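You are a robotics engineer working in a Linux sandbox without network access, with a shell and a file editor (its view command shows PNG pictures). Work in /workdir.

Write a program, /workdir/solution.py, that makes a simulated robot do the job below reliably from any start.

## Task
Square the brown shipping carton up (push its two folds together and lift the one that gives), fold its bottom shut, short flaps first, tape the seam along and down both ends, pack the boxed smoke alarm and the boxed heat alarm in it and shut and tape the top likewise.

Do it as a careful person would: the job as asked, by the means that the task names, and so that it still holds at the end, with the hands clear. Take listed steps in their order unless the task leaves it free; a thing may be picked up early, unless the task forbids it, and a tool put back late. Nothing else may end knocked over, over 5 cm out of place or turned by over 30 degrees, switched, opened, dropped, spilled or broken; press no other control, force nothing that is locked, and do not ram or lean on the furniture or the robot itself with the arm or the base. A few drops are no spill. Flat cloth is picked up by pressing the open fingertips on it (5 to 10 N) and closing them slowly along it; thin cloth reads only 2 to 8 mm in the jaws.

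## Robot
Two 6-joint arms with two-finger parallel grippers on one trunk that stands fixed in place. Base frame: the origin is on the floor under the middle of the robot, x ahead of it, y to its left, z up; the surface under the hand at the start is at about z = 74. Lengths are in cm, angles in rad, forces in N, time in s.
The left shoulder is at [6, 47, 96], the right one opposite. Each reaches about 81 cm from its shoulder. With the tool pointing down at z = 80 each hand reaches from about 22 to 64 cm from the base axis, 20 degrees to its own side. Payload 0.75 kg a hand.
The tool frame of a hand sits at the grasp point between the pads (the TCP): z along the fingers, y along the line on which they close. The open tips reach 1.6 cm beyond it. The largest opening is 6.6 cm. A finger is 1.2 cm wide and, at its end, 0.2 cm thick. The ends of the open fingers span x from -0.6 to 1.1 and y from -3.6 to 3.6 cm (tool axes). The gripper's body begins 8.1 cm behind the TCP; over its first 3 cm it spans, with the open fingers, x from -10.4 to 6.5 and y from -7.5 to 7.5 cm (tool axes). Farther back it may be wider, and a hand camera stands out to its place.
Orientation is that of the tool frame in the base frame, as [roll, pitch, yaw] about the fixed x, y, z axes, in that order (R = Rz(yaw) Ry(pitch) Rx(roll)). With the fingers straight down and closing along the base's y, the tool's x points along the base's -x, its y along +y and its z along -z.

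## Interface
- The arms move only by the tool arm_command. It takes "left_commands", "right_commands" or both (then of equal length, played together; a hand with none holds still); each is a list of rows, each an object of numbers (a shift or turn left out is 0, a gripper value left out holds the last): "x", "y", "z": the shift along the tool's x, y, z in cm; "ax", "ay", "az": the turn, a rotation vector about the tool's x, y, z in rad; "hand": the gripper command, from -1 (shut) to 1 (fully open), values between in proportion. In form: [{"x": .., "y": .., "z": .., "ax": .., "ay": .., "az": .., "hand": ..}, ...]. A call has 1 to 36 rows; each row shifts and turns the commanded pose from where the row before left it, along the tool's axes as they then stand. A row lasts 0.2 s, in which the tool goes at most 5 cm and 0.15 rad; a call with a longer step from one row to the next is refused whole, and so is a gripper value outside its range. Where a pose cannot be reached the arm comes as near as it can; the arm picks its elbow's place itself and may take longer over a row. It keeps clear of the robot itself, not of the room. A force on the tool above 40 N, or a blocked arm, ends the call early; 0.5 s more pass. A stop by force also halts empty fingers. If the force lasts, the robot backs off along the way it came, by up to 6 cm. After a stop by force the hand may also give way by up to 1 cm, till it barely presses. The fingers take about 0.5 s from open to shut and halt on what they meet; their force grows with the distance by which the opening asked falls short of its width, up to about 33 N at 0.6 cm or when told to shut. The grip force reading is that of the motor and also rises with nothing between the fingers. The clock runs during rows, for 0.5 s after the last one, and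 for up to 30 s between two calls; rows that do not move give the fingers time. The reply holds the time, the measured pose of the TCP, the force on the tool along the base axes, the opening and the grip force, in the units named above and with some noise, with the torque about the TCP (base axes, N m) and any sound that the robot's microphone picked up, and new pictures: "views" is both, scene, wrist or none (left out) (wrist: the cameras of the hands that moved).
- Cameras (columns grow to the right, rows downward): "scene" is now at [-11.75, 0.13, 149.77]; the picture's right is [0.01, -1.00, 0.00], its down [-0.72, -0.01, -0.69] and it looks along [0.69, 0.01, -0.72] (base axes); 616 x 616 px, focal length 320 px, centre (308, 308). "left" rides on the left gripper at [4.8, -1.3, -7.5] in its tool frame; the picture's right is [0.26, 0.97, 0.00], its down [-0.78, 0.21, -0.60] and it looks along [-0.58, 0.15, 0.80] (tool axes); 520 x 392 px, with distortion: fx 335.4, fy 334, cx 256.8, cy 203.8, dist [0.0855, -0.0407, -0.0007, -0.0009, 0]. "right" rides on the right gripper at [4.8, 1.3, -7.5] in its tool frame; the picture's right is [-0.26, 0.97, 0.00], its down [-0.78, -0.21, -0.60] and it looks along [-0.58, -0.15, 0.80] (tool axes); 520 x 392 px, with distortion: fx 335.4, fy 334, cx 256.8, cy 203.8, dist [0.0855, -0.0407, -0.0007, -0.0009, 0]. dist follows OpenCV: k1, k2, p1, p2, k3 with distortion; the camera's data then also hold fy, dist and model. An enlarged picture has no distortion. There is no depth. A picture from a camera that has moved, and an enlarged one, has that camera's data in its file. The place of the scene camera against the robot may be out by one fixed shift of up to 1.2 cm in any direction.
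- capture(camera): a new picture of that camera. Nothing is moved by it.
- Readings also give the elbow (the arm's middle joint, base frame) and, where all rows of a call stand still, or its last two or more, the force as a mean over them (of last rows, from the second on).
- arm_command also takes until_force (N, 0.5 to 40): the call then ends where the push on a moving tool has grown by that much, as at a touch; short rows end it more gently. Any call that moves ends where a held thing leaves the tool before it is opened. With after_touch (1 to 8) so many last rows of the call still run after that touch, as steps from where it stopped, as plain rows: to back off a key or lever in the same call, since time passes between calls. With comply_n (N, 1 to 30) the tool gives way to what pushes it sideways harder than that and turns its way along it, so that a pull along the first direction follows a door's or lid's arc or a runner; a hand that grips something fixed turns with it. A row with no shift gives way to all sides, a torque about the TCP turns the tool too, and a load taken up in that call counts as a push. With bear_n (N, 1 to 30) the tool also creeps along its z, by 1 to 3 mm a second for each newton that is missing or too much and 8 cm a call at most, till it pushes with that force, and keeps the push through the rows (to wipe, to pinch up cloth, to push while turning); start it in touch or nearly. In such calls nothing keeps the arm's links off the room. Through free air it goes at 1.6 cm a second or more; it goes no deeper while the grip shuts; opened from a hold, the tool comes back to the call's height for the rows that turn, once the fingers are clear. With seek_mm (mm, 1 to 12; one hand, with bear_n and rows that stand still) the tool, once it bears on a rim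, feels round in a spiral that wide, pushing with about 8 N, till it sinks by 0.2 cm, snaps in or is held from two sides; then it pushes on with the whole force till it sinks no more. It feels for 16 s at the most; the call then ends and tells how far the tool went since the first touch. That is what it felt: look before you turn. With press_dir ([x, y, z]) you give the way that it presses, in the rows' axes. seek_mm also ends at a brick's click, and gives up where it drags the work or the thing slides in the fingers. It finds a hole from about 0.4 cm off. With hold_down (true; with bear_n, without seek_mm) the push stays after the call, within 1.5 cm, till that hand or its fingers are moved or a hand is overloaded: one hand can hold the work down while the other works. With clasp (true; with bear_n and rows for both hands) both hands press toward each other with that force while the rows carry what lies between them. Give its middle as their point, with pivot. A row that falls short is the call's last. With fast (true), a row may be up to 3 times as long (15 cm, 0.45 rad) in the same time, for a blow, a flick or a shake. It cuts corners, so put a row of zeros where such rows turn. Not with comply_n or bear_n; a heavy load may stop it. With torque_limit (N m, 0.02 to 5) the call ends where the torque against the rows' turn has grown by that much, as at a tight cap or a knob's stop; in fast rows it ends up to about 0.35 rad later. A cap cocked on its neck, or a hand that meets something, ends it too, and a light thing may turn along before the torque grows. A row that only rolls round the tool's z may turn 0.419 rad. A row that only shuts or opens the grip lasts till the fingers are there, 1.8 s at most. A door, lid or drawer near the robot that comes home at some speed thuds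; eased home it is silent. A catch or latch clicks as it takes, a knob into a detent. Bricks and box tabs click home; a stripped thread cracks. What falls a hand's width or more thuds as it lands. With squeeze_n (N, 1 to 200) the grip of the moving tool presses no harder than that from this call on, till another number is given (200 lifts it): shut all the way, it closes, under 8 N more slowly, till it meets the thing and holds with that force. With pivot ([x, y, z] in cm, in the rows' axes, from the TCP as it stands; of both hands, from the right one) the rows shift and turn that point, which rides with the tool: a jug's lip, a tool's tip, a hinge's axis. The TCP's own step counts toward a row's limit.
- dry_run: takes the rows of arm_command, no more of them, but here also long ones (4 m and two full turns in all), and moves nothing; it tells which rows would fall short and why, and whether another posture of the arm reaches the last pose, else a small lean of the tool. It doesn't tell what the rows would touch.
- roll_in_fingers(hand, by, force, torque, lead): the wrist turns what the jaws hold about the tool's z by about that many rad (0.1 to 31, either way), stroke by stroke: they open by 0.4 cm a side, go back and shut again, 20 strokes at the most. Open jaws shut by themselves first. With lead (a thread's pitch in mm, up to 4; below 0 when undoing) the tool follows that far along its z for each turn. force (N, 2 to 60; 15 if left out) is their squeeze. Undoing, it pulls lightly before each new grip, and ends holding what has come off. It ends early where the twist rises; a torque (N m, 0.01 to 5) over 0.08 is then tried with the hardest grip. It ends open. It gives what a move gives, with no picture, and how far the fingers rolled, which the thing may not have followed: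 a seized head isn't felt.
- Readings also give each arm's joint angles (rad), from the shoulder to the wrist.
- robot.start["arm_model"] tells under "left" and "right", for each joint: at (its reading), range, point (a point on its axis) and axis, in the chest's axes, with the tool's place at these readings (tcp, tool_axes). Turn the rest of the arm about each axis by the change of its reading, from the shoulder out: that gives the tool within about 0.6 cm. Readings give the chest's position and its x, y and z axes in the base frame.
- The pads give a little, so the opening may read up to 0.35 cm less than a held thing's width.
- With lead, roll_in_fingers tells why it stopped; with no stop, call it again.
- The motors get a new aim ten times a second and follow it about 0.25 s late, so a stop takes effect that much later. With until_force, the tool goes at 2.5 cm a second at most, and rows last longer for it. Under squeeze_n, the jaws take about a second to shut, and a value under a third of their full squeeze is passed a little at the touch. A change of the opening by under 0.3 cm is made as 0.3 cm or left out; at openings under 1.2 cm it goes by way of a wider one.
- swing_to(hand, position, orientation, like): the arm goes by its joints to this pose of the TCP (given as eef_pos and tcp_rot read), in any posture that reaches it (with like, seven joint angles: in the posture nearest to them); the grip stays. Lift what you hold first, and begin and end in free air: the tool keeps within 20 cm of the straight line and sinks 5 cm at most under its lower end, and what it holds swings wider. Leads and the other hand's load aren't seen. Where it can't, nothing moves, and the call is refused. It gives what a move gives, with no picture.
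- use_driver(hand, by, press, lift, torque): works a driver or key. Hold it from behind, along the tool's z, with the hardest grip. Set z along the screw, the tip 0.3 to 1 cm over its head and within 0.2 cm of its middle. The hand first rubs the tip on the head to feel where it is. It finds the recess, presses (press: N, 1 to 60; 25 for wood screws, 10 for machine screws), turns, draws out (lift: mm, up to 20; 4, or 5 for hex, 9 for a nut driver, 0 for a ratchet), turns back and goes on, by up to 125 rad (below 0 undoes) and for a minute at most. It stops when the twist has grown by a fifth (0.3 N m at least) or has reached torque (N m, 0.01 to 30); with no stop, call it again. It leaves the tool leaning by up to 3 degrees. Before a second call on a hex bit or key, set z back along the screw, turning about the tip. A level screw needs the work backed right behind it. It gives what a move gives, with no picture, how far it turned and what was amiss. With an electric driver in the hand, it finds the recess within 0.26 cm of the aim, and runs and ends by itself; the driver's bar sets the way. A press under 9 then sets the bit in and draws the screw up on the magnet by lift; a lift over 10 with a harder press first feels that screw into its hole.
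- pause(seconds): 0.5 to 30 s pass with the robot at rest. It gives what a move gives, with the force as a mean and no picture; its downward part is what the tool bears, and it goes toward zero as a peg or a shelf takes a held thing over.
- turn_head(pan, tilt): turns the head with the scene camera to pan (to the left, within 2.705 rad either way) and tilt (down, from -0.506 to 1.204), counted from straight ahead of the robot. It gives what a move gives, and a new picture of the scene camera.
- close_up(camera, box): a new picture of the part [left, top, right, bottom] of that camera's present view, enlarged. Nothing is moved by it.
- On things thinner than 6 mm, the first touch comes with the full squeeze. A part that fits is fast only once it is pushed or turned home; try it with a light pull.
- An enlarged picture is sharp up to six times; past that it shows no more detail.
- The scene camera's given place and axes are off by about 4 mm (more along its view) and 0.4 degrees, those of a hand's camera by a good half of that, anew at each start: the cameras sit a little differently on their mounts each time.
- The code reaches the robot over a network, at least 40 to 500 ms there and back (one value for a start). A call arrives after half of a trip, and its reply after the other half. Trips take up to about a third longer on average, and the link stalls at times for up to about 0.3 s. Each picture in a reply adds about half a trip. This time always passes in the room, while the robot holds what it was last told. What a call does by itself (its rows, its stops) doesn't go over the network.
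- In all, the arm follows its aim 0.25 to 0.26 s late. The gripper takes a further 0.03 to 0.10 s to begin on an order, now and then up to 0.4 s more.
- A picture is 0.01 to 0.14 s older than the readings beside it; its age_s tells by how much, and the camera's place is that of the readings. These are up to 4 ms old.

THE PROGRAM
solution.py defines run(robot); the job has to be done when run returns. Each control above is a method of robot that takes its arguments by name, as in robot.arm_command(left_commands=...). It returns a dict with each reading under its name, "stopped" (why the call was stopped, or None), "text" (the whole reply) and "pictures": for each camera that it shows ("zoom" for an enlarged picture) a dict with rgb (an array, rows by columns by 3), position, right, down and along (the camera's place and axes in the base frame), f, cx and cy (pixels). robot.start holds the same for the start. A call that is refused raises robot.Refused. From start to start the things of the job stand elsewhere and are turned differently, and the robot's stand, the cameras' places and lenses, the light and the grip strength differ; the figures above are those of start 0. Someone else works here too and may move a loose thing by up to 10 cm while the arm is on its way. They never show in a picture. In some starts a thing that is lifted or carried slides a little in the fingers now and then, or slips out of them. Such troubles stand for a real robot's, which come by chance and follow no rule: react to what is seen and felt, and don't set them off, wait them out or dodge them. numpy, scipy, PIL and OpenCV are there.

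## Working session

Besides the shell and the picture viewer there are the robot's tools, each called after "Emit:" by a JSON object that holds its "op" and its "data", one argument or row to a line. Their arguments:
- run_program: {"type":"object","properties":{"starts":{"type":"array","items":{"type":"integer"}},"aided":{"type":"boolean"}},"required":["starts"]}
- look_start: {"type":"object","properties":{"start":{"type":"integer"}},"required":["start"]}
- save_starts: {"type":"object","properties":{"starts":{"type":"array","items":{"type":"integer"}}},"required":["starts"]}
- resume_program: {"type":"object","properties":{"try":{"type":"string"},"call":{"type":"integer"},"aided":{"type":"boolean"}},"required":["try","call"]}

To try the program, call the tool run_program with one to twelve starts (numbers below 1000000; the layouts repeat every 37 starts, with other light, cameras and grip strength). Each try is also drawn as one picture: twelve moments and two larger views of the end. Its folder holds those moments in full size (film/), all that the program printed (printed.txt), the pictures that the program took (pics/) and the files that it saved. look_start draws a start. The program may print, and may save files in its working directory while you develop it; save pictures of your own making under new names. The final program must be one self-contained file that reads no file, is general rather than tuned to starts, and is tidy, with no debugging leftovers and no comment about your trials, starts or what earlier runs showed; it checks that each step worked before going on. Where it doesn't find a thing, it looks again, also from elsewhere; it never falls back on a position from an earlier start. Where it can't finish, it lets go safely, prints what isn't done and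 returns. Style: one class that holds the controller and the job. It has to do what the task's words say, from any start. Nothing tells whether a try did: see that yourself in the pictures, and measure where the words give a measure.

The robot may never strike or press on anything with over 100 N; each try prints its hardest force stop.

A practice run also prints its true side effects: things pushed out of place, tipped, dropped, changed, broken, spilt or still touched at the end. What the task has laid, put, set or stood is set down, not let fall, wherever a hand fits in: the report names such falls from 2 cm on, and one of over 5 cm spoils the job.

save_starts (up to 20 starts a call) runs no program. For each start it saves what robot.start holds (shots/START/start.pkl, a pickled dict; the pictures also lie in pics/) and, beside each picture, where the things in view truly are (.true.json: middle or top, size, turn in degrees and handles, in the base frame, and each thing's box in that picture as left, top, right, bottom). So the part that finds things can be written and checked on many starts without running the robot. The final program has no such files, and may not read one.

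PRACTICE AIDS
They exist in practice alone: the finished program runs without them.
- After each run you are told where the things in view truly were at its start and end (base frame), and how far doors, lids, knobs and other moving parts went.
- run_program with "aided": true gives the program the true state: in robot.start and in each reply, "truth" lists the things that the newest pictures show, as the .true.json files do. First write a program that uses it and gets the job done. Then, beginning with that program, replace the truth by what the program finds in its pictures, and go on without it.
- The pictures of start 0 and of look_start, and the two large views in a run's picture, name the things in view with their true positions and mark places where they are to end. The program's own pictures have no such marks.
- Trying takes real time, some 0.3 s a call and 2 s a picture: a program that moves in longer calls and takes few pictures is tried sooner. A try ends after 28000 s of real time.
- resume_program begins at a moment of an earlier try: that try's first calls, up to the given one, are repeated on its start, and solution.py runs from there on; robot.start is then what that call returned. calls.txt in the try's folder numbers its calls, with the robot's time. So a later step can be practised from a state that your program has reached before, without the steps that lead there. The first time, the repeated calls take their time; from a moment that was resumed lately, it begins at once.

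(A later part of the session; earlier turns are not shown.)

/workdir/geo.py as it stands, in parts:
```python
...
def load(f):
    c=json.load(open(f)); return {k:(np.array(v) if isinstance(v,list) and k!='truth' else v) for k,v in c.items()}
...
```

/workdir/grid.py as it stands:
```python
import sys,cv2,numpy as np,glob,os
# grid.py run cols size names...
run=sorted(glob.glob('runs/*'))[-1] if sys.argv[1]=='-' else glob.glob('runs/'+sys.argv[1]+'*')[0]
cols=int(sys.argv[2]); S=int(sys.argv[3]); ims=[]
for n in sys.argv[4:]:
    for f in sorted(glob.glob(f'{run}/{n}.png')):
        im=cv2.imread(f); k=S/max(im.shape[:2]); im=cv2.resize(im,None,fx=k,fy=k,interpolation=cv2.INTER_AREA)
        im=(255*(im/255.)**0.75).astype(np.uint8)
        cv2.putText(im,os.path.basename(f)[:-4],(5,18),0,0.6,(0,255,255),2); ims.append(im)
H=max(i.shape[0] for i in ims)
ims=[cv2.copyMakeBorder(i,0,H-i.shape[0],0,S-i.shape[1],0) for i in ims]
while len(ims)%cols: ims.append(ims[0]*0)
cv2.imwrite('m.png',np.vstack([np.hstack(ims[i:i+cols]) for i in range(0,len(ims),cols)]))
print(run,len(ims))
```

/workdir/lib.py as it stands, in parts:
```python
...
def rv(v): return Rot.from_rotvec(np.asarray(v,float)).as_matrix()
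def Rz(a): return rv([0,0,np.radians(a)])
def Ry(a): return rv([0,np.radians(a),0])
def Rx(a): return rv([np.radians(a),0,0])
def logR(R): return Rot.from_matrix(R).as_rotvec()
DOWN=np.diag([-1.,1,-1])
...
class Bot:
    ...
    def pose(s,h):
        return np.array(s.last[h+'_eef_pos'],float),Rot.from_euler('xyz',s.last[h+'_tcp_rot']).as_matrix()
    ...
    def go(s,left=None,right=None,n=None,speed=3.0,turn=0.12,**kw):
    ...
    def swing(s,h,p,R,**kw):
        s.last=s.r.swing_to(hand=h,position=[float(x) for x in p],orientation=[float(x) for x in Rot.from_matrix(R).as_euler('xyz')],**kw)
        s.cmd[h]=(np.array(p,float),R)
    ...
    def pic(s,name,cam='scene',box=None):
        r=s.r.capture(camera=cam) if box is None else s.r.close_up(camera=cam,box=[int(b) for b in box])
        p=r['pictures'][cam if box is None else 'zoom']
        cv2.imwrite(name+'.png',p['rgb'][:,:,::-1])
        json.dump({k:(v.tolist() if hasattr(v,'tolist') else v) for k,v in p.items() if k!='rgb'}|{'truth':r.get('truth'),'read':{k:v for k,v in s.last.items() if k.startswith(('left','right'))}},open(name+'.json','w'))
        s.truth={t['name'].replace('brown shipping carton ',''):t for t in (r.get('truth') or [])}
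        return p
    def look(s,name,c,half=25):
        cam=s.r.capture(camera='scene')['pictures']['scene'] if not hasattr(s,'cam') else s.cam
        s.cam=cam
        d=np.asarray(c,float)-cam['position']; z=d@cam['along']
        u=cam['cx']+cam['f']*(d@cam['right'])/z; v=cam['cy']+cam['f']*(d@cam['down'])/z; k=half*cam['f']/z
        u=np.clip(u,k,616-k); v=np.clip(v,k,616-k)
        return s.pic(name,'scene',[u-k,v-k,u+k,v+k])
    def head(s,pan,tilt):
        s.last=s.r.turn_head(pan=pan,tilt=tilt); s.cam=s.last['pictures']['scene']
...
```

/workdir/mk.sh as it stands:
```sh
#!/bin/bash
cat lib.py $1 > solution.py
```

Emit:
{"op": "run_program", "data": {
  "starts": [0],
  "aided": true
}}

```text
start 0: the program ran to its end; ended at 46 s after 45 calls; force stops 8, the hardest at 40 N; side effects: shipper back is still touched; shipper front bottom is still touched; picture: runs/009_start0/film.png
truly, at the start (base frame, cm): boxed smoke alarm middle [31.4, 16.4, 79.2], turned 143.0 degrees; brown shipping carton inside top [33.3, -10.5, 82.8], turned -90.0 degrees; boxed heat alarm middle [49.1, 19.3, 79.2], turned 123.0 degrees; brown shipping carton left bottom flap middle [28.8, -7.0, 74.9], turned to 0.0 degrees (shut 90.0, open 0.0); brown shipping carton front bottom flap middle [28.4, -10.5, 74.2], turned to 0.0 degrees (shut 90.0, open 0.0); brown shipping carton left wall middle [39.0, -7.0, 74.9], turned to 2.0 degrees (shut 90.0, open 0.0); brown shipping carton back bottom flap middle [28.4, -27.5, 75.2], turned to 0.0 degrees (shut 90.0, open 0.0); brown shipping carton back wall middle [39.0, -27.5, 75.2], turned to 178.0 degrees (shut 90.0, open 0.0); brown shipping carton left top flap middle [49.2, -7.0, 74.9], turned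 to 0.0 degrees (shut 90.0, open 0.0); brown shipping carton front top flap middle [49.6, -10.5, 74.2], turned to 0.0 degrees (shut 90.0, open 0.0); brown shipping carton back top flap middle [49.6, -27.5, 75.2], turned to 0.0 degrees (shut 90.0, open 0.0)
truly, at the end (base frame, cm): brown shipping carton middle [48.2, -9.3, 74.3], turned -96.0 degrees; boxed smoke alarm middle [31.4, 16.4, 79.2], turned 143.0 degrees; brown shipping carton inside top [42.5, -8.6, 83.0], turned -96.0 degrees; boxed heat alarm middle [49.1, 19.3, 79.2], turned 123.0 degrees; brown shipping carton left bottom flap middle [38.4, -4.7, 75.4], turned to 0.0 degrees (shut 90.0, open 0.0); brown shipping carton right bottom flap middle [36.0, -28.6, 75.3], turned to 0.1 degrees (shut 90.0, open 0.0); brown shipping carton left wall middle [48.6, -5.7, 75.4], turned to 5.3 degrees (shut 90.0, open 0.0); brown shipping carton front bottom flap middle [37.6, -8.2, 74.3], turned to 0.2 degrees (shut 90.0, open 0.0); brown shipping carton back bottom flap middle [36.0, -25.1, 76.4], turned to 0.1 degrees (shut 90.0, open 0.0); brown shipping carton back wall middle [46.6, -26.1, 76.4], turned to 174.7 degrees (shut 90.0, open 0.0); brown shipping carton left top flap middle [58.8, -6.7, 75.4], turned to 0.0 degrees (shut 90.0, open 0.0); brown shipping carton back top flap middle [57.1, -27.2, 76.4], turned to 0.1 degrees (shut 90.0, open 0.0); red tape gun middle [42.4, -53.8, 76.9], turned 5.0 degrees; brown shipping carton front top flap middle [58.8, -10.3, 74.3], turned to 0.1 degrees (shut 90.0, open 0.0); carton leaflet middle [76.9, -19.0, 87.3], turned -90.0 degrees; orange dust cap middle [38.5, -75.5, 75.0], turned -90.0 degrees
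truly, parts that move: brown shipping carton left bottom flap turns from 90 (shut) to 0 (open) degrees: 0 at the start, 0 to 0 on the way, 0 at the end; brown shipping carton front bottom flap turns from 90 (shut) to 0 (open) degrees: 0 at the start, -0.1 to 0.2 on the way, 0.2 at the end; brown shipping carton left wall turns from 90 (shut) to 0 (open) degrees: 2 at the start, 2 to 5.3 on the way, 5.3 at the end; brown shipping carton back bottom flap turns from 90 (shut) to 0 (open) degrees: 0 at the start, 0 to 0.1 on the way, 0.1 at the end; brown shipping carton back wall turns from 90 (shut) to 0 (open) degrees: 178 at the start, 174.7 to 178 on the way, 174.7 at the end; brown shipping carton left top flap turns from 90 (shut) to 0 (open) degrees: 0 at the start, 0 to 0 on the way, 0 at the end; brown shipping carton front top flap turns from 90 (shut) to 0 (open) degrees: 0 at the start, 0 to 0.1 on the way, 0.1 at the end; brown shipping carton back top flap turns from 90 (shut) to 0 (open) degrees: 0 at the start, 0 to 0.1 on the way, 0.1 at the end
0 [38.9   2.43 73.96] [ 39.06 -38.65  74.11] [-8.4, -6.2, 3.0] 2.0 0
  STOP stopped in row 3 (left hand): the force on the tool passed its limit at 40 N (the readings are from after the stop); the commanded pose is now the measured one
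0 [38.92  2.42 73.98] [ 39.29 -38.71  74.05] [6.8, 1.5, -1.9] 2.0 0
  STOP stopped in row 6 (left hand): the force on the tool passed its limit at 40 N (the readings are from after the stop); the commanded pose is now the measured one
0 [41.59  3.05 73.98] [ 39.55 -38.1   74.05] [4.0, 0.7, -0.8] 2.0 0
  STOP stopped in row 6 (left hand): the force on the tool passed its limit at 40 N (the readings are from after the stop); the commanded pose is now the measured one
0 [41.95  3.24 74.01] [ 38.85 -37.89  74.17] [2.6, 0.1, 0.1] 2.0 0
  STOP stopped in row 7 (left hand): the force on the tool passed its limit at 40 N (the readings are from after the stop); the commanded pose is now the measured one
0 [42.43  3.44 74.  ] [ 38.84 -37.42  75.7 ] [4.6, 2.1, 0.8] 2.0 0
1 [40.81  3.27 74.01] [ 38.55 -38.23  74.39] [-7.1, -2.2, 2.6] 2.0 0
1 [40.34  2.79 73.98] [ 39.05 -37.79  74.17] [-8.5, -17.0, 5.8] 2.0 0
  STOP stopped in row 3 (left hand): the force on the tool passed its limit at 40 N (the readings are from after the stop); the commanded pose is now the measured one
1 [41.36  2.96 73.98] [ 39.63 -37.66  74.04] [5.7, 0.1, -1.1] 2.0 0
  STOP stopped in row 6 (left hand): the force on the tool passed its limit at 40 N (the readings are from after the stop); the commanded pose is now the measured one
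1 [41.49  3.   74.  ] [ 39.26 -37.65  74.66] [2.6, -0.3, -0.4] 2.0 1
  STOP stopped in row 7 (left hand): the force on the tool passed its limit at 40 N (the readings are from after the stop); the commanded pose is now the measured one
1 [41.64  3.02 73.99] [ 39.61 -37.53  76.14] [2.0, -1.5, 1.5] 2.0 3
2 [40.86  3.2  74.01] [ 38.46 -38.    74.87] [-5.8, -1.7, 2.5] 2.0 0
2 [40.22  2.41 73.99] [ 38.97 -37.57  74.75] [-8.5, -15.4, 6.4] 2.0 0
2 [41.17  2.54 73.97] [ 39.45 -37.35  74.57] [-10.6, -25.5, 7.9] 2.0 0
2 [41.25  2.56 73.96] [ 39.07 -37.32  75.16] [-2.8, -21.9, -7.1] 4.0 0
  STOP stopped in row 2 (left hand): the force on the tool passed its limit at 40 N (the readings are from after the stop); the commanded pose is now the measured one
2 [41.6   2.61 74.  ] [ 39.43 -37.32  75.97] [1.9, 0.0, 3.7] 5.3 1
```

```bash
cd /workdir; python3 - <<'E'
import json,glob
for f in sorted(glob.glob('runs/009_start0/g??.json')):
    T={t['name']:t for t in json.load(open(f))['truth']}
    print(f[-8:-5],T['brown shipping carton']['centre'],T['brown shipping carton']['yaw'],end=' | ')
E
python3 grid.py - 4 380 g00 g02 g22 g24
```

```text
g00 [39.1, -9.0, 74.2] -90.0 | g01 [39.2, -9.0, 74.2] -90.0 | g02 [41.1, -8.4, 74.2] -93.0 | g03 [41.2, -8.3, 74.2] -94.0 | g04 [41.5, -8.0, 74.2] -95.0 | g10 [45.3, -10.2, 74.2] -102.0 | g11 [45.6, -9.8, 74.2] -102.0 | g12 [46.5, -9.7, 74.2] -102.0 | g13 [46.5, -9.8, 74.4] -103.0 | g14 [46.7, -9.7, 74.8] -103.0 | g20 [46.1, -9.4, 74.2] -102.0 | g21 [47.1, -9.3, 74.2] -94.0 | g22 [47.9, -9.2, 74.2] -95.0 | g23 [47.8, -9.3, 74.2] -96.0 | g24 [48.2, -9.3, 74.3] -96.0 | runs/009_start0 4
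```

View /workdir/m.png

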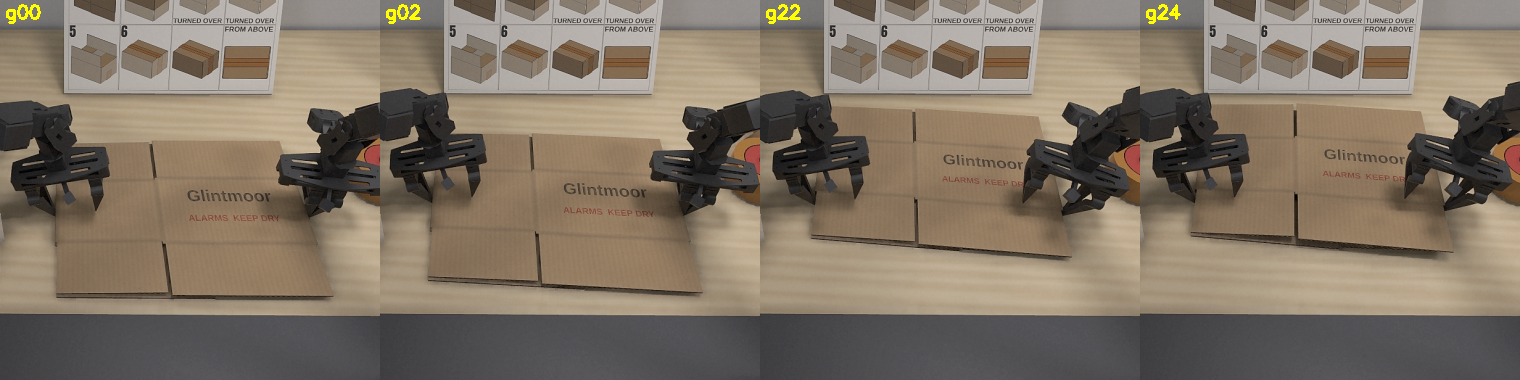

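```bash
cd /workdir
cat > e4.py <<'E'
def run(robot):
    b=Bot(robot)
    b.swing('left',[36,25,105],DOWN)
    b.go(right=([30,-50,105],DOWN))
    b.head(0,1.0)
    b.look('g0',[28,1,75],6)
    b.look('g1',[28,-39,75],6)
    b.look('g2',[28,-17,75],6)
    b.go(left=([31,4,78.5],Rz(-90)@DOWN,1),right=([31,-42,78.5],Rz(90)@DOWN,1))
    b.pic('h0','left'); b.pic('h1','right')
    b.go(left=([31,0,80],Rz(-90)@Ry(20)@DOWN,1),right=([31,-38,80],Rz(90)@Ry(20)@DOWN,1))
    b.pic('h2','left'); b.pic('h3','right')
E
./mk.sh e4.py
```

```text
(no output)
```

Emit:
{"op": "run_program", "data": {
  "starts": [0]
}}

```text
start 0: the program ran to its end; ended at 12 s after 12 calls; force stops 0; side effects: none; picture: runs/010_start0/film.png
truly, at the start (base frame, cm): boxed smoke alarm middle [31.4, 16.4, 79.2], turned 143.0 degrees; brown shipping carton inside top [33.3, -10.5, 82.8], turned -90.0 degrees; boxed heat alarm middle [49.1, 19.3, 79.2], turned 123.0 degrees; brown shipping carton left bottom flap middle [28.8, -7.0, 74.9], turned to 0.0 degrees (shut 90.0, open 0.0); brown shipping carton front bottom flap middle [28.4, -10.5, 74.2], turned to 0.0 degrees (shut 90.0, open 0.0); brown shipping carton left wall middle [39.0, -7.0, 74.9], turned to 2.0 degrees (shut 90.0, open 0.0); brown shipping carton back bottom flap middle [28.4, -27.5, 75.2], turned to 0.0 degrees (shut 90.0, open 0.0); brown shipping carton back wall middle [39.0, -27.5, 75.2], turned to 178.0 degrees (shut 90.0, open 0.0); brown shipping carton left top flap middle [49.2, -7.0, 74.9], turned to 0.0 degrees (shut 90.0, open 0.0); brown shipping carton front top flap middle [49.6, -10.5, 74.2], turned to 0.0 degrees (shut 90.0, open 0.0); brown shipping carton back top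 flap middle [49.6, -27.5, 75.2], turned to 0.0 degrees (shut 90.0, open 0.0)
truly, at the end (base frame, cm): brown shipping carton middle [39.0, -10.5, 74.2], turned -90.0 degrees; boxed smoke alarm middle [31.0, 15.9, 79.2], turned -67.0 degrees; boxed heat alarm middle [49.1, 19.3, 79.2], turned 123.0 degrees; brown shipping carton right bottom flap middle [28.8, -31.0, 74.5], turned to -0.0 degrees (shut 90.0, open 0.0); brown shipping carton left bottom flap middle [28.8, -7.0, 74.9], turned to 0.0 degrees (shut 90.0, open 0.0); brown shipping carton back bottom flap middle [28.4, -27.5, 75.2], turned to 0.0 degrees (shut 90.0, open 0.0); brown shipping carton right wall middle [39.0, -31.0, 74.5], turned to 2.0 degrees (shut 90.0, open 0.0); brown shipping carton left wall middle [39.0, -7.0, 74.9], turned to 2.0 degrees (shut 90.0, open 0.0); brown shipping carton front bottom flap middle [28.4, -10.5, 74.2], turned to 0.0 degrees (shut 90.0, open 0.0); brown shipping carton back wall middle [39.0, -27.5, 75.2], turned to 178.0 degrees (shut 90.0, open 0.0); brown shipping carton left top flap middle [49.2, -7.0, 74.9], turned to 0.0 degrees (shut 90.0, open 0.0); red tape gun middle [42.4, -53.8, 76.9], turned 5.0 degrees; brown shipping carton back top flap middle [49.6, -27.5, 75.2], turned to 0.0 degrees (shut 90.0, open 0.0); brown shipping carton front top flap middle [49.6, -10.5, 74.2], turned to 0.0 degrees (shut 90.0, open 0.0); orange dust cap middle [38.5, -75.5, 75.0], turned -90.0 degrees; small circuit board middle [27.5, -77.9, 76.1], turned -90.0 degrees
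truly, parts that move: brown shipping carton left bottom flap turns from 90 (shut) to 0 (open) degrees: 0 at the start, 0 to 0 on the way, 0 at the end; brown shipping carton front bottom flap turns from 90 (shut) to 0 (open) degrees: 0 at the start, 0 to 0 on the way, 0 at the end; brown shipping carton left wall turns from 90 (shut) to 0 (open) degrees: 2 at the start, 2 to 2 on the way, 2 at the end; brown shipping carton back bottom flap turns from 90 (shut) to 0 (open) degrees: 0 at the start, 0 to 0 on the way, 0 at the end; brown shipping carton back wall turns from 90 (shut) to 0 (open) degrees: 178 at the start, 178 to 178 on the way, 178 at the end; brown shipping carton left top flap turns from 90 (shut) to 0 (open) degrees: 0 at the start, 0 to 0 on the way, 0 at the end; brown shipping carton front top flap turns from 90 (shut) to 0 (open) degrees: 0 at the start, 0 to 0 on the way, 0 at the end; brown shipping carton back top flap turns from 90 (shut) to 0 (open) degrees: 0 at the start, 0 to 0 on the way, 0 at the end
```

```bash
cd /workdir; python3 grid.py - 3 520 'g?' 'h[013]'
```

```text
runs/010_start0 6
```

View /workdir/m.png

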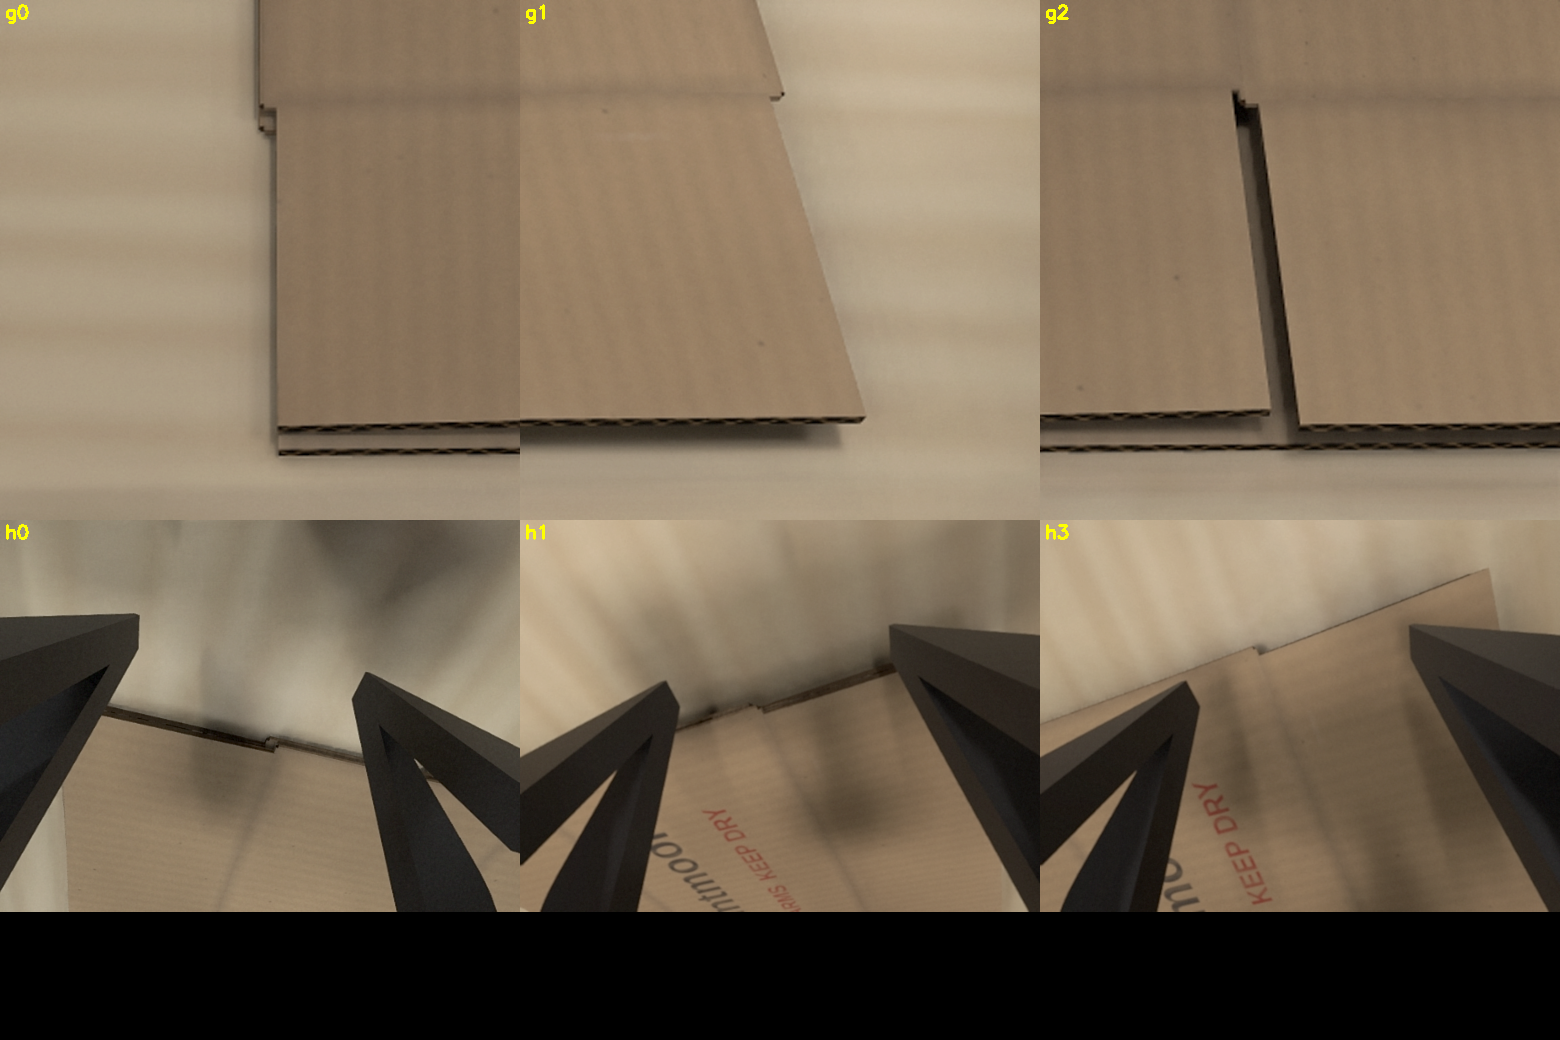

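```bash
cd /workdir
cat >> lib.py <<'E'
SH={'left':np.array([6.,47,96]),'right':np.array([6.,-47,96])}
SG={'left':np.array([-1,1,1,-1,1,-1.]),'right':np.ones(6)}
LO=np.array([-3.054,-1.815,0.035,-3.054,-1.832,-3.054]); HI=np.array([3.054,1.221,3.106,3.054,2.199,3.054])
def fk(h,q):
    a=np.asarray(q)*SG[h]; e=np.eye(3)
    R0=rv(e[2]*a[0]); R1=R0@rv(e[1]*a[1]); el=SH[h]+R1@[5.96,0,30]
    R2=R1@rv(e[1]*a[2]); w=el+R2@[0,0,30]; R3=R2@rv(e[2]*a[3]); R4=R3@rv(e[1]*a[4]); R5=R4@rv(e[2]*a[5])
    p=w+R5@[0,0,19.98]
    ax=np.array([e[2],R0[:,1],R0[:,1],R2[:,2],R3[:,1],R5[:,2]])*SG[h][:,None]
    pts=np.array([SH[h],SH[h],el,w,w,w])
    J=np.vstack([np.cross(ax,p-pts).T/100,ax.T])
    return p,R5,J,el,w
def ik(h,p,R,flip=False):
    w=np.asarray(p)-R[:,2]*19.98-SH[h]; r=np.hypot(w[0],w[1]); d=np.linalg.norm(w); L=np.hypot(5.96,30); o=np.arctan2(5.96,30)
    c=(d*d-L*L-900)/(60*L)
    if abs(c)>1: return None
    e=np.arccos(c); q0=np.arctan2(w[1],w[0]); q1=np.arctan2(r,w[2])-np.arctan2(30*np.sin(e),L+30*np.cos(e))-o; q2=e+o
    M=(rv([0,0,q0])@rv([0,q1+q2,0])).T@R
    s=-1 if flip else 1
    q4=s*np.arccos(np.clip(M[2,2],-1,1)); q3=np.arctan2(s*M[1,2],s*M[0,2]); q5=np.arctan2(s*M[2,1],-s*M[2,0])
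    return np.array([q0,q1,q2,q3,q4,q5])*SG[h]
def joints(last,h): return np.delete(np.array(last[h+'_joint angles']),2)
E
cat > e5.py <<'E'
def run(robot):
    b=Bot(robot); rng=np.random.default_rng(0); log=[]
    b.swing('left',[36,25,105],DOWN)
    for i in range(50):
        w={}
        for h,s in(('left',1),('right',-1)):
            w[h]=(np.array([rng.uniform(28,46),s*rng.uniform(16,35),rng.uniform(92,108)]),rv(rng.uniform(-.35,.35,3))@DOWN)
        b.go(**w); b.go(left=(None,None),right=(None,None),n=3)
        for h in w:
            p,R=b.pose(h)
            log.append(dict(h=h,cp=w[h][0].tolist(),cR=w[h][1].tolist(),p=p.tolist(),R=R.tolist(),q=joints(b.last,h).tolist(),F=b.last[h+'_force'],T=b.last[h+'_ft_torque']))
    json.dump(log,open('log.json','w'))
E
./mk.sh e5.py
```

```text
(no output)
```

Emit:
{"op": "run_program", "data": {
  "starts": [0]
}}

```text
start 0: the program ran to its end; ended at 150 s after 101 calls; force stops 0; side effects: none; picture: runs/011_start0/film.png
truly, at the start (base frame, cm): boxed smoke alarm middle [31.4, 16.4, 79.2], turned 143.0 degrees; brown shipping carton inside top [33.3, -10.5, 82.8], turned -90.0 degrees; boxed heat alarm middle [49.1, 19.3, 79.2], turned 123.0 degrees; brown shipping carton left bottom flap middle [28.8, -7.0, 74.9], turned to 0.0 degrees (shut 90.0, open 0.0); brown shipping carton front bottom flap middle [28.4, -10.5, 74.2], turned to 0.0 degrees (shut 90.0, open 0.0); brown shipping carton left wall middle [39.0, -7.0, 74.9], turned to 2.0 degrees (shut 90.0, open 0.0); brown shipping carton back bottom flap middle [28.4, -27.5, 75.2], turned to 0.0 degrees (shut 90.0, open 0.0); brown shipping carton back wall middle [39.0, -27.5, 75.2], turned to 178.0 degrees (shut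 90.0, open 0.0); brown shipping carton left top flap middle [49.2, -7.0, 74.9], turned to 0.0 degrees (shut 90.0, open 0.0); brown shipping carton front top flap middle [49.6, -10.5, 74.2], turned to 0.0 degrees (shut 90.0, open 0.0); brown shipping carton back top flap middle [49.6, -27.5, 75.2], turned to 0.0 degrees (shut 90.0, open 0.0)
truly, at the end (base frame, cm): boxed smoke alarm middle [31.4, 16.4, 79.2], turned 143.0 degrees; brown shipping carton inside top [33.3, -10.5, 82.8], turned -90.0 degrees; boxed heat alarm middle [49.1, 19.3, 79.2], turned 123.0 degrees; brown shipping carton back wall middle [39.0, -27.5, 75.2], turned to 178.0 degrees (shut 90.0, open 0.0); brown shipping carton back top flap middle [49.6, -27.5, 75.2], turned to 0.0 degrees (shut 90.0, open 0.0); brown shipping carton back bottom flap middle [28.4, -27.5, 75.2], turned to 0.0 degrees (shut 90.0, open 0.0); brown shipping carton front top flap middle [49.6, -10.5, 74.2], turned to 0.0 degrees (shut 90.0, open 0.0); brown shipping carton left wall middle [39.0, -7.0, 74.9], turned to 2.0 degrees (shut 90.0, open 0.0); brown shipping carton left top flap middle [49.2, -7.0, 74.9], turned to 0.0 degrees (shut 90.0, open 0.0); brown shipping carton front bottom flap middle [28.4, -10.5, 74.2], turned to 0.0 degrees (shut 90.0, open 0.0); brown shipping carton left bottom flap middle [28.8, -7.0, 74.9], turned to 0.0 degrees (shut 90.0, open 0.0); red tape gun middle [42.4, -53.8, 76.9], turned 5.0 degrees; carton leaflet middle [76.9, -19.0, 87.3], turned -90.0 degrees
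truly, parts that move: brown shipping carton left bottom flap turns from 90 (shut) to 0 (open) degrees: 0 at the start, 0 to 0 on the way, 0 at the end; brown shipping carton front bottom flap turns from 90 (shut) to 0 (open) degrees: 0 at the start, 0 to 0 on the way, 0 at the end; brown shipping carton left wall turns from 90 (shut) to 0 (open) degrees: 2 at the start, 2 to 2 on the way, 2 at the end; brown shipping carton back bottom flap turns from 90 (shut) to 0 (open) degrees: 0 at the start, 0 to 0 on the way, 0 at the end; brown shipping carton back wall turns from 90 (shut) to 0 (open) degrees: 178 at the start, 178 to 178 on the way, 178 at the end; brown shipping carton left top flap turns from 90 (shut) to 0 (open) degrees: 0 at the start, 0 to 0 on the way, 0 at the end; brown shipping carton front top flap turns from 90 (shut) to 0 (open) degrees: 0 at the start, 0 to 0 on the way, 0 at the end; brown shipping carton back top flap turns from 90 (shut) to 0 (open) degrees: 0 at the start, 0 to 0 on the way, 0 at the end
```

```bash
cd /workdir; python3 - <<'E'
from lib import *
import glob
log=json.load(open(sorted(glob.glob('runs/*/log.json'))[-1]))
np.set_printoptions(precision=3)
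for h in('left','right'):
    E=[];T=[];e0=[]
    for l in log:
        if l['h']!=h: continue
        p,R,J,_,_=fk(h,l['q']); e0.append(np.r_[p-l['p'],logR(R@np.array(l['R']).T)])
        qc=ik(h,l['cp'],np.array(l['cR'])); q=ik(h,l['p'],np.array(l['R']))
        E.append(qc-q); T.append(-J.T@np.r_[l['F'],l['T']])
    E=np.array(E);T=np.array(T)
    print(h,'fk err',np.mean(e0,0),np.std(e0,0))
    for j in range(6):
        k=np.polyfit(E[:,j],T[:,j],1); print(j,k,'res',np.std(T[:,j]-np.polyval(k,E[:,j])).round(3),'|err|',np.percentile(abs(E[:,j]),[50,90]),'|tau|',np.percentile(abs(T[:,j]),[50,90]))
E
```

```text
left fk err [-0.004 -0.008 -0.002 -0.     0.001 -0.001] [0.021 0.028 0.028 0.001 0.001 0.001]
0 [1.937 0.009] res 0.363 |err| [0.003 0.007] |tau| [0.273 0.521]
1 [ 7.57  -0.113] res 0.715 |err| [0.008 0.024] |tau| [0.496 1.215]
2 [184.309   2.113] res 1.653 |err| [0.01  0.023] |tau| [2.464 3.248]
3 [ 1.815 -0.022] res 0.178 |err| [0.003 0.007] |tau| [0.125 0.262]
4 [-91.945   0.497] res 1.518 |err| [0.004 0.011] |tau| [1.64  2.243]
5 [ 1.44  -0.001] res 0.033 |err| [0.004 0.009] |tau| [0.023 0.05 ]
right fk err [ 0.001  0.002 -0.005 -0.     0.001  0.001] [0.022 0.021 0.025 0.001 0.001 0.001]
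0 [27.099 -0.015] res 0.402 |err| [0.003 0.007] |tau| [0.274 0.628]
1 [32.277 -0.232] res 0.916 |err| [0.007 0.016] |tau| [0.65  1.781]
2 [194.947   0.49 ] res 1.826 |err| [0.007 0.015] |tau| [2.812 3.333]
3 [1.294 0.007] res 0.168 |err| [0.005 0.011] |tau| [0.118 0.265]
4 [-19.424   0.017] res 1.469 |err| [0.004 0.009] |tau| [1.539 2.046]
5 [ 0.354 -0.001] res 0.032 |err| [0.004 0.011] |tau| [0.025 0.049]
```

```bash
cd /workdir; python3 - <<'E'
from lib import *
import glob
log=json.load(open(sorted(glob.glob('runs/*/log.json'))[-1]))
np.set_printoptions(precision=2,linewidth=200)
for h in('right',):
    prev=None
    for l in [l for l in log if l['h']==h][:16]:
        p,R,J,_,_=fk(h,l['q'])
        qc=ik(h,l['cp'],np.array(l['cR'])); q=ik(h,l['p'],np.array(l['R']))
        if prev is not None: print('dq',(qc-prev),'err',(qc-q)*100,'tau',-J.T@np.r_[l['F'],l['T']],np.array(l['F']),np.array(l['T']))
        prev=qc
E
```

```text
dq [ 0.48  0.18  0.03 -0.49 -0.01  0.12] err [ 0.13  1.13 -0.42 -0.69  0.51  0.38] tau [ 0.3   0.52 -0.35  0.08 -0.45  0.01] [-1.3 -2.2  1.4] [ 0.12 -0.02  0.  ]
dq [-0.23 -0.05 -0.01  0.27 -0.27 -0.08] err [-0.1  -1.37 -0.93 -0.4  -0.09  0.01] tau [ 0.25 -1.95 -0.6   0.27  0.3   0.04] [ 2.8  1.  -4.3] [-0.18  0.19  0.07]
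dq [ 0.04 -0.2   0.15  0.01 -0.18 -0.19] err [ 0.17 -0.72  0.25  0.04 -0.5  -0.77] tau [ 0.43 -0.48  2.85  0.08  1.88  0.05] [9.6 5.7 0. ] [-0.21  0.17  0.06]
dq [ 0.23 -0.03 -0.01 -0.21  0.06  0.72] err [ 0.04 -0.52 -1.31 -0.22  0.18 -0.32] tau [ 0.08 -2.2  -1.42 -0.08  0.25 -0.02] [ 1.2  0.9 -6.2] [ 0.26 -0.13  0.01]
dq [-0.19 -0.04  0.1  -0.16  0.43 -0.78] err [ 0.05 -0.3   0.16 -0.96  0.49  0.16] tau [-0.45 -0.4   1.93 -0.14  1.75 -0.01] [ 5.8  4.7 -1.7] [ 0.19 -0.13  0.02]
dq [-0.1   0.4  -0.77  0.21  0.18 -0.04] err [-0.29  0.79 -1.29 -0.46  0.17 -0.07] tau [-0.18 -1.34 -3.91  0.02 -2.34  0.01] [-11.5  -6.2  -5.9] [ 0.06 -0.24  0.01]
dq [-0.33  0.12  0.27  0.25 -0.08 -0.49] err [-0.07 -0.1   0.37 -0.49  0.78  0.16] tau [-0.41  1.2   0.46 -0.2  -0.14  0.  ] [-1.3  0.7  2.5] [-0.05 -0.24 -0.03]
dq [ 0.15 -0.34  0.3  -0.24 -0.34  0.22] err [ 0.72 -1.82  0.74 -1.01 -0.16  1.08] tau [ 0.27  0.25  3.37  0.01  2.   -0.05] [10.7  3.3  1.2] [-0.05  0.24 -0.04]
dq [ 0.23  0.38 -0.87 -0.1   0.92  0.81] err [ 0.48  1.14 -1.52 -0.5   0.05  0.22] tau [ 0.13 -0.61 -3.2  -0.   -2.25 -0.02] [-13.5  -8.4  -6.3] [ 0.07 -0.23  0.02]
dq [ 0.08  0.01  0.37 -0.   -0.63 -0.23] err [ 0.03  0.38  1.27 -0.57 -1.04 -0.71] tau [ 0.47  1.45  0.82  0.11 -0.26 -0.03] [ 0.8 -0.5  3.6] [-0.05  0.25 -0.06]
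dq [-0.18 -0.02 -0.18  0.28  0.23  0.11] err [ 0.02 -1.69 -0.84 -0.12  0.29  0.47] tau [-0.21 -2.32 -1.25  0.19  0.43  0.01] [-0.3  0.4 -5.6] [ 0.04 -0.25 -0.02]
dq [ 0.38 -0.6   1.08 -0.24 -0.83 -0.01] err [-0.09 -0.26  0.32 -0.32 -0.2  -0.19] tau [ 0.11  0.14  2.93 -0.01  1.58 -0.04] [6.4 6.6 0.4] [-0.11  0.24 -0.03]
dq [-0.35 -0.04 -0.35 -0.14  0.47 -0.46] err [ 0.37  0.66 -0.25 -1.09 -0.15  0.7 ] tau [ 0.68 -0.56 -2.96 -0.04 -1.45 -0.07] [-6.5 -4.8 -4.5] [ 0.19 -0.17 -0.02]
dq [-0.27  0.49 -0.52  0.54  0.38 -0.19] err [-0.15  1.3  -1.85 -0.4   0.48 -0.08] tau [-1.03 -0.35 -2.89  0.22 -1.78 -0.03] [-11.3  -1.7  -3.4] [-0.04 -0.25 -0.1 ]
dq [ 0.25 -0.57  0.72 -0.41 -0.61  0.4 ] err [ 0.87 -0.04 -0.34 -1.51 -0.33  0.7 ] tau [ 0.12  0.24  2.87  0.05  1.52 -0.02] [7.8 3.3 2.8] [-0.05  0.25 -0.01]
```

```bash
cd /workdir
cat >> lib.py <<'E'
def settle(b,tol=0.12,tries=3,gain=0.8,**goal):
    for i in range(tries):
        e={h:np.asarray(g,float)-b.pose(h)[0] for h,g in goal.items()}
        w={h:(b.cmd[h][0]+gain*d,None) for h,d in e.items() if np.linalg.norm(d)>tol}
        if not w: break
        b.go(**w,n=1)
E
cat > e3.py <<'E'
def run(robot):
    b=Bot(robot)
    b.swing('left',[36,25,105],DOWN)
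    X=39
    def Lp(y,z,t):
        R=Rx(-t)@DOWN; return (np.array([X,y,z])-R@[0,0,1.6],R,-1)
    def Rp(y,z,t):
        R=Rx(t)@DOWN; return (np.array([X,y,z])-R@[0,0,1.6],R,-1)
    def tip(h):
        p,R=b.pose(h); return p+R@[0,0,1.6]
    def rep(k):
        b.look('g%s'%k,[39,-19,80],30); T=b.truth
        print(k,tip('left'),tip('right'),b.last['left_force'],b.last['right_force'],T['left wall']['now'],T['brown shipping carton']['tilt'],b.last['stopped'])
    t=22
    b.go(left=Lp(2.3,90,t),right=Rp(-40.5,90,t))
    b.go(left=Lp(2.3,76,t),right=Rp(-40.5,77,t))
    b.go(left=Lp(2.3,74.15,t),right=Rp(-40.5,74.4,t),n=3)
    settle(b,left=Lp(2.1,74.15,t)[0],right=Rp(-40.1,74.4,t)[0]); rep('a')
    for i,F in enumerate((12,20,26)):
        b.go(left=(None,None),right=(None,None),n=10,clasp=True,bear_n=F); rep('b%d'%i)
    print(b.last['text'][:600])
    b.go(left=(None,None),right=(b.cmd['right'][0]+[0,0,2],None),n=10,clasp=True,bear_n=26); rep('c')
    b.go(left=(None,None),right=(b.cmd['right'][0]+[0,0,2],None),n=10,clasp=True,bear_n=26); rep('d')
E
./mk.sh e3.py
```

```text
(no output)
```

Emit:
{"op": "run_program", "data": {
  "starts": [0],
  "aided": true
}}

```text
start 0: the program ran to its end; ended at 23 s after 19 calls; force stops 2, the hardest at 40 N; side effects: shipper is still touched; shipper right is still touched; shipper back is still touched; shipper left is still touched; picture: runs/012_start0/film.png
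truly, at the start (base frame, cm): boxed smoke alarm middle [31.4, 16.4, 79.2], turned 143.0 degrees; brown shipping carton inside top [33.3, -10.5, 82.8], turned -90.0 degrees; boxed heat alarm middle [49.1, 19.3, 79.2], turned 123.0 degrees; brown shipping carton left bottom flap middle [28.8, -7.0, 74.9], turned to 0.0 degrees (shut 90.0, open 0.0); brown shipping carton front bottom flap middle [28.4, -10.5, 74.2], turned to 0.0 degrees (shut 90.0, open 0.0); brown shipping carton left wall middle [39.0, -7.0, 74.9], turned to 2.0 degrees (shut 90.0, open 0.0); brown shipping carton back bottom flap middle [28.4, -27.5, 75.2], turned to 0.0 degrees (shut 90.0, open 0.0); brown shipping carton back wall middle [39.0, -27.5, 75.2], turned to 178.0 degrees (shut 90.0, open 0.0); brown shipping carton left top flap middle [49.2, -7.0, 74.9], turned to 0.0 degrees (shut 90.0, open 0.0); brown shipping carton front top flap middle [49.6, -10.5, 74.2], turned to 0.0 degrees (shut 90.0, open 0.0); brown shipping carton back top flap middle [49.6, -27.5, 75.2], turned to 0.0 degrees (shut 90.0, open 0.0)
truly, at the end (base frame, cm): brown shipping carton middle [47.3, -10.3, 74.4], turned -103.0 degrees; boxed smoke alarm middle [31.4, 16.4, 79.2], turned 143.0 degrees; brown shipping carton inside top [41.8, -8.8, 83.0], turned -103.0 degrees; boxed heat alarm middle [49.1, 19.3, 79.2], turned 123.0 degrees; brown shipping carton right wall middle [42.6, -30.2, 75.0], turned to 2.2 degrees (shut 90.0, open 0.0); brown shipping carton left wall middle [48.1, -6.9, 75.0], turned to 2.2 degrees (shut 90.0, open 0.0); brown shipping carton back wall middle [43.4, -26.8, 75.6], turned to 177.8 degrees (shut 90.0, open 0.0); brown shipping carton left top flap middle [58.1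, -9.2, 75.0], turned to 0.0 degrees (shut 90.0, open 0.0); brown shipping carton right bottom flap middle [32.6, -27.8, 75.0], turned to -0.0 degrees (shut 90.0, open 0.0); brown shipping carton left bottom flap middle [38.2, -4.5, 75.0], turned to 0.0 degrees (shut 90.0, open 0.0); red tape gun middle [42.4, -53.8, 76.9], turned 5.0 degrees; brown shipping carton front top flap middle [57.7, -12.8, 74.4], turned to 0.1 degrees (shut 90.0, open 0.0); brown shipping carton back top flap middle [53.7, -29.3, 75.6], turned to 0.0 degrees (shut 90.0, open 0.0); brown shipping carton back bottom flap middle [33.0, -24.3, 75.6], turned to 0.0 degrees (shut 90.0, open 0.0); brown shipping carton front bottom flap middle [37.0, -7.8, 74.4], turned to 0.0 degrees (shut 90.0, open 0.0); carton leaflet middle [76.9, -19.0, 87.3], turned -90.0 degrees
truly, parts that move: brown shipping carton left bottom flap turns from 90 (shut) to 0 (open) degrees: 0 at the start, 0 to 0 on the way, 0 at the end; brown shipping carton front bottom flap turns from 90 (shut) to 0 (open) degrees: 0 at the start, 0 to 0 on the way, 0 at the end; brown shipping carton left wall turns from 90 (shut) to 0 (open) degrees: 2 at the start, 2 to 2.2 on the way, 2.2 at the end; brown shipping carton back bottom flap turns from 90 (shut) to 0 (open) degrees: 0 at the start, 0 to 0 on the way, 0 at the end; brown shipping carton back wall turns from 90 (shut) to 0 (open) degrees: 178 at the start, 177.8 to 178 on the way, 177.8 at the end; brown shipping carton left top flap turns from 90 (shut) to 0 (open) degrees: 0 at the start, 0 to 0 on the way, 0 at the end; brown shipping carton front top flap turns from 90 (shut) to 0 (open) degrees: 0 at the start, 0 to 0.1 on the way, 0.1 at the end; brown shipping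 carton back top flap turns from 90 (shut) to 0 (open) degrees: 0 at the start, 0 to 0 on the way, 0 at the end
a [39.08  2.23 73.97] [ 39.04 -40.03  74.42] [-8.0, 10.6, 6.6] [2.1, -0.1, 3.3] 2.0 0 None
b0 [40.32  1.17 73.96] [ 39.3  -39.42  74.28] [-11.0, 21.6, 13.2] [0.3, -12.0, 5.9] 2.0 0 None
b1 [41.82  0.93 73.97] [ 39.68 -39.63  74.19] [-12.5, 29.5, 16.4] [-1.0, -22.3, 6.8] 2.0 0 None
  STOP stopped in row 7 (left hand): the force on the tool passed its limit at 40 N (the readings are from after the stop); the commanded pose is now the measured one
b2 [42.86  0.88 73.97] [ 39.83 -39.73  74.16] [-5.0, 4.6, 1.9] [1.2, -0.4, 1.5] 2.0 1 stopped in row 7 (left hand): the force on the tool passed its limit at 40 N (the readings are from after the stop); the commanded pose is now the measured one
time: 18.0
left_eef_pos: [42.84, 1.41, 75.48]
left_tcp_rot: [-2.801, 0.0, -3.096]
left_force: [-5.0, 4.6, 1.9]
left_mean force: [-12.73, 31.63, 17.68]
left_ft_torque: [-0.15, -0.12, 0.1]
left_gripper_width: 0.0
left_grasp_force: 25.5
left_joint angles: [0.817, 0.92, 0.0, 1.178, 0.309, 0.805, 0.674]
left_elbow: [24.78, 27.02, 109.39]
right_eef_pos: [39.76, -40.31, 75.65]
right_tcp_rot: [2.768, 0.019, 3.068]
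right_force: [1.2, -0.4, 1.5]
right_mean force: [-3.22, -25.18, 8.39]
right_ft_torque: [0.07, 0.17, 0.13]
right_gripper_width: 0.0
right_grasp_force: 25.5
right_joint angles: [-0.016, 0.447,
  STOP stopped in row 8 (left hand): the force on the tool passed its limit at 40 N (the readings are from after the stop); the commanded pose is now the measured one
c [45.3   0.61 73.98] [ 40.22 -39.89  74.59] [11.2, -10.3, 1.3] [1.7, -1.4, 2.1] 2.0 0 stopped in row 8 (left hand): the force on the tool passed its limit at 40 N (the readings are from after the stop); the commanded pose is now the measured one
d [50.65  1.04 74.  ] [ 40.64 -38.52  75.12] [-11.6, 32.6, 6.5] [-7.4, -21.7, -8.5] 2.2 1 None
```

```bash
cd /workdir
cat > e5.py <<'E'
def run(robot):
    b=Bot(robot); rng=np.random.default_rng(0); log=[]
    b.swing('left',[36,25,105],DOWN)
    b.go(left=(None,None,-1),right=(None,None,-1),n=3)
    for P in (dict(left=[39,5.5,75.6],right=[30,-44,75.6]),dict(left=[25,28,75.6],right=[54,-46,75.6])):
        b.go(**{h:(np.array(p)+[0,0,18],DOWN) for h,p in P.items()})
        b.go(**{h:(np.array(p)+[0,0,0],DOWN) for h,p in P.items()})
        for i in range(16):
            w={}
            for h,p in P.items():
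                q=ik(h,p,DOWN); J=fk(h,q)[2]
                F=np.array([rng.uniform(-9,9),rng.uniform(-9,9),rng.uniform(-20,-12),0,0,0])
                w[h]=fk(h,q+J.T@F/np.array([100,150,120,80,80,50]))[:2]
            b.go(**w,n=3); 
            if b.last['stopped']: continue
            b.go(left=(None,None),right=(None,None),n=3)
            for h in w:
                p,R=b.pose(h)
                log.append(dict(h=h,cp=w[h][0].tolist(),cR=w[h][1].tolist(),p=p.tolist(),R=R.tolist(),q=joints(b.last,h).tolist(),F=b.last[h+'_mean force'],T=b.last[h+'_ft_torque']))
        b.go(**{h:(np.array(p)+[0,0,18],DOWN) for h,p in P.items()})
    json.dump(log,open('log.json','w'))
E
./mk.sh e5.py
```

```text
(no output)
```

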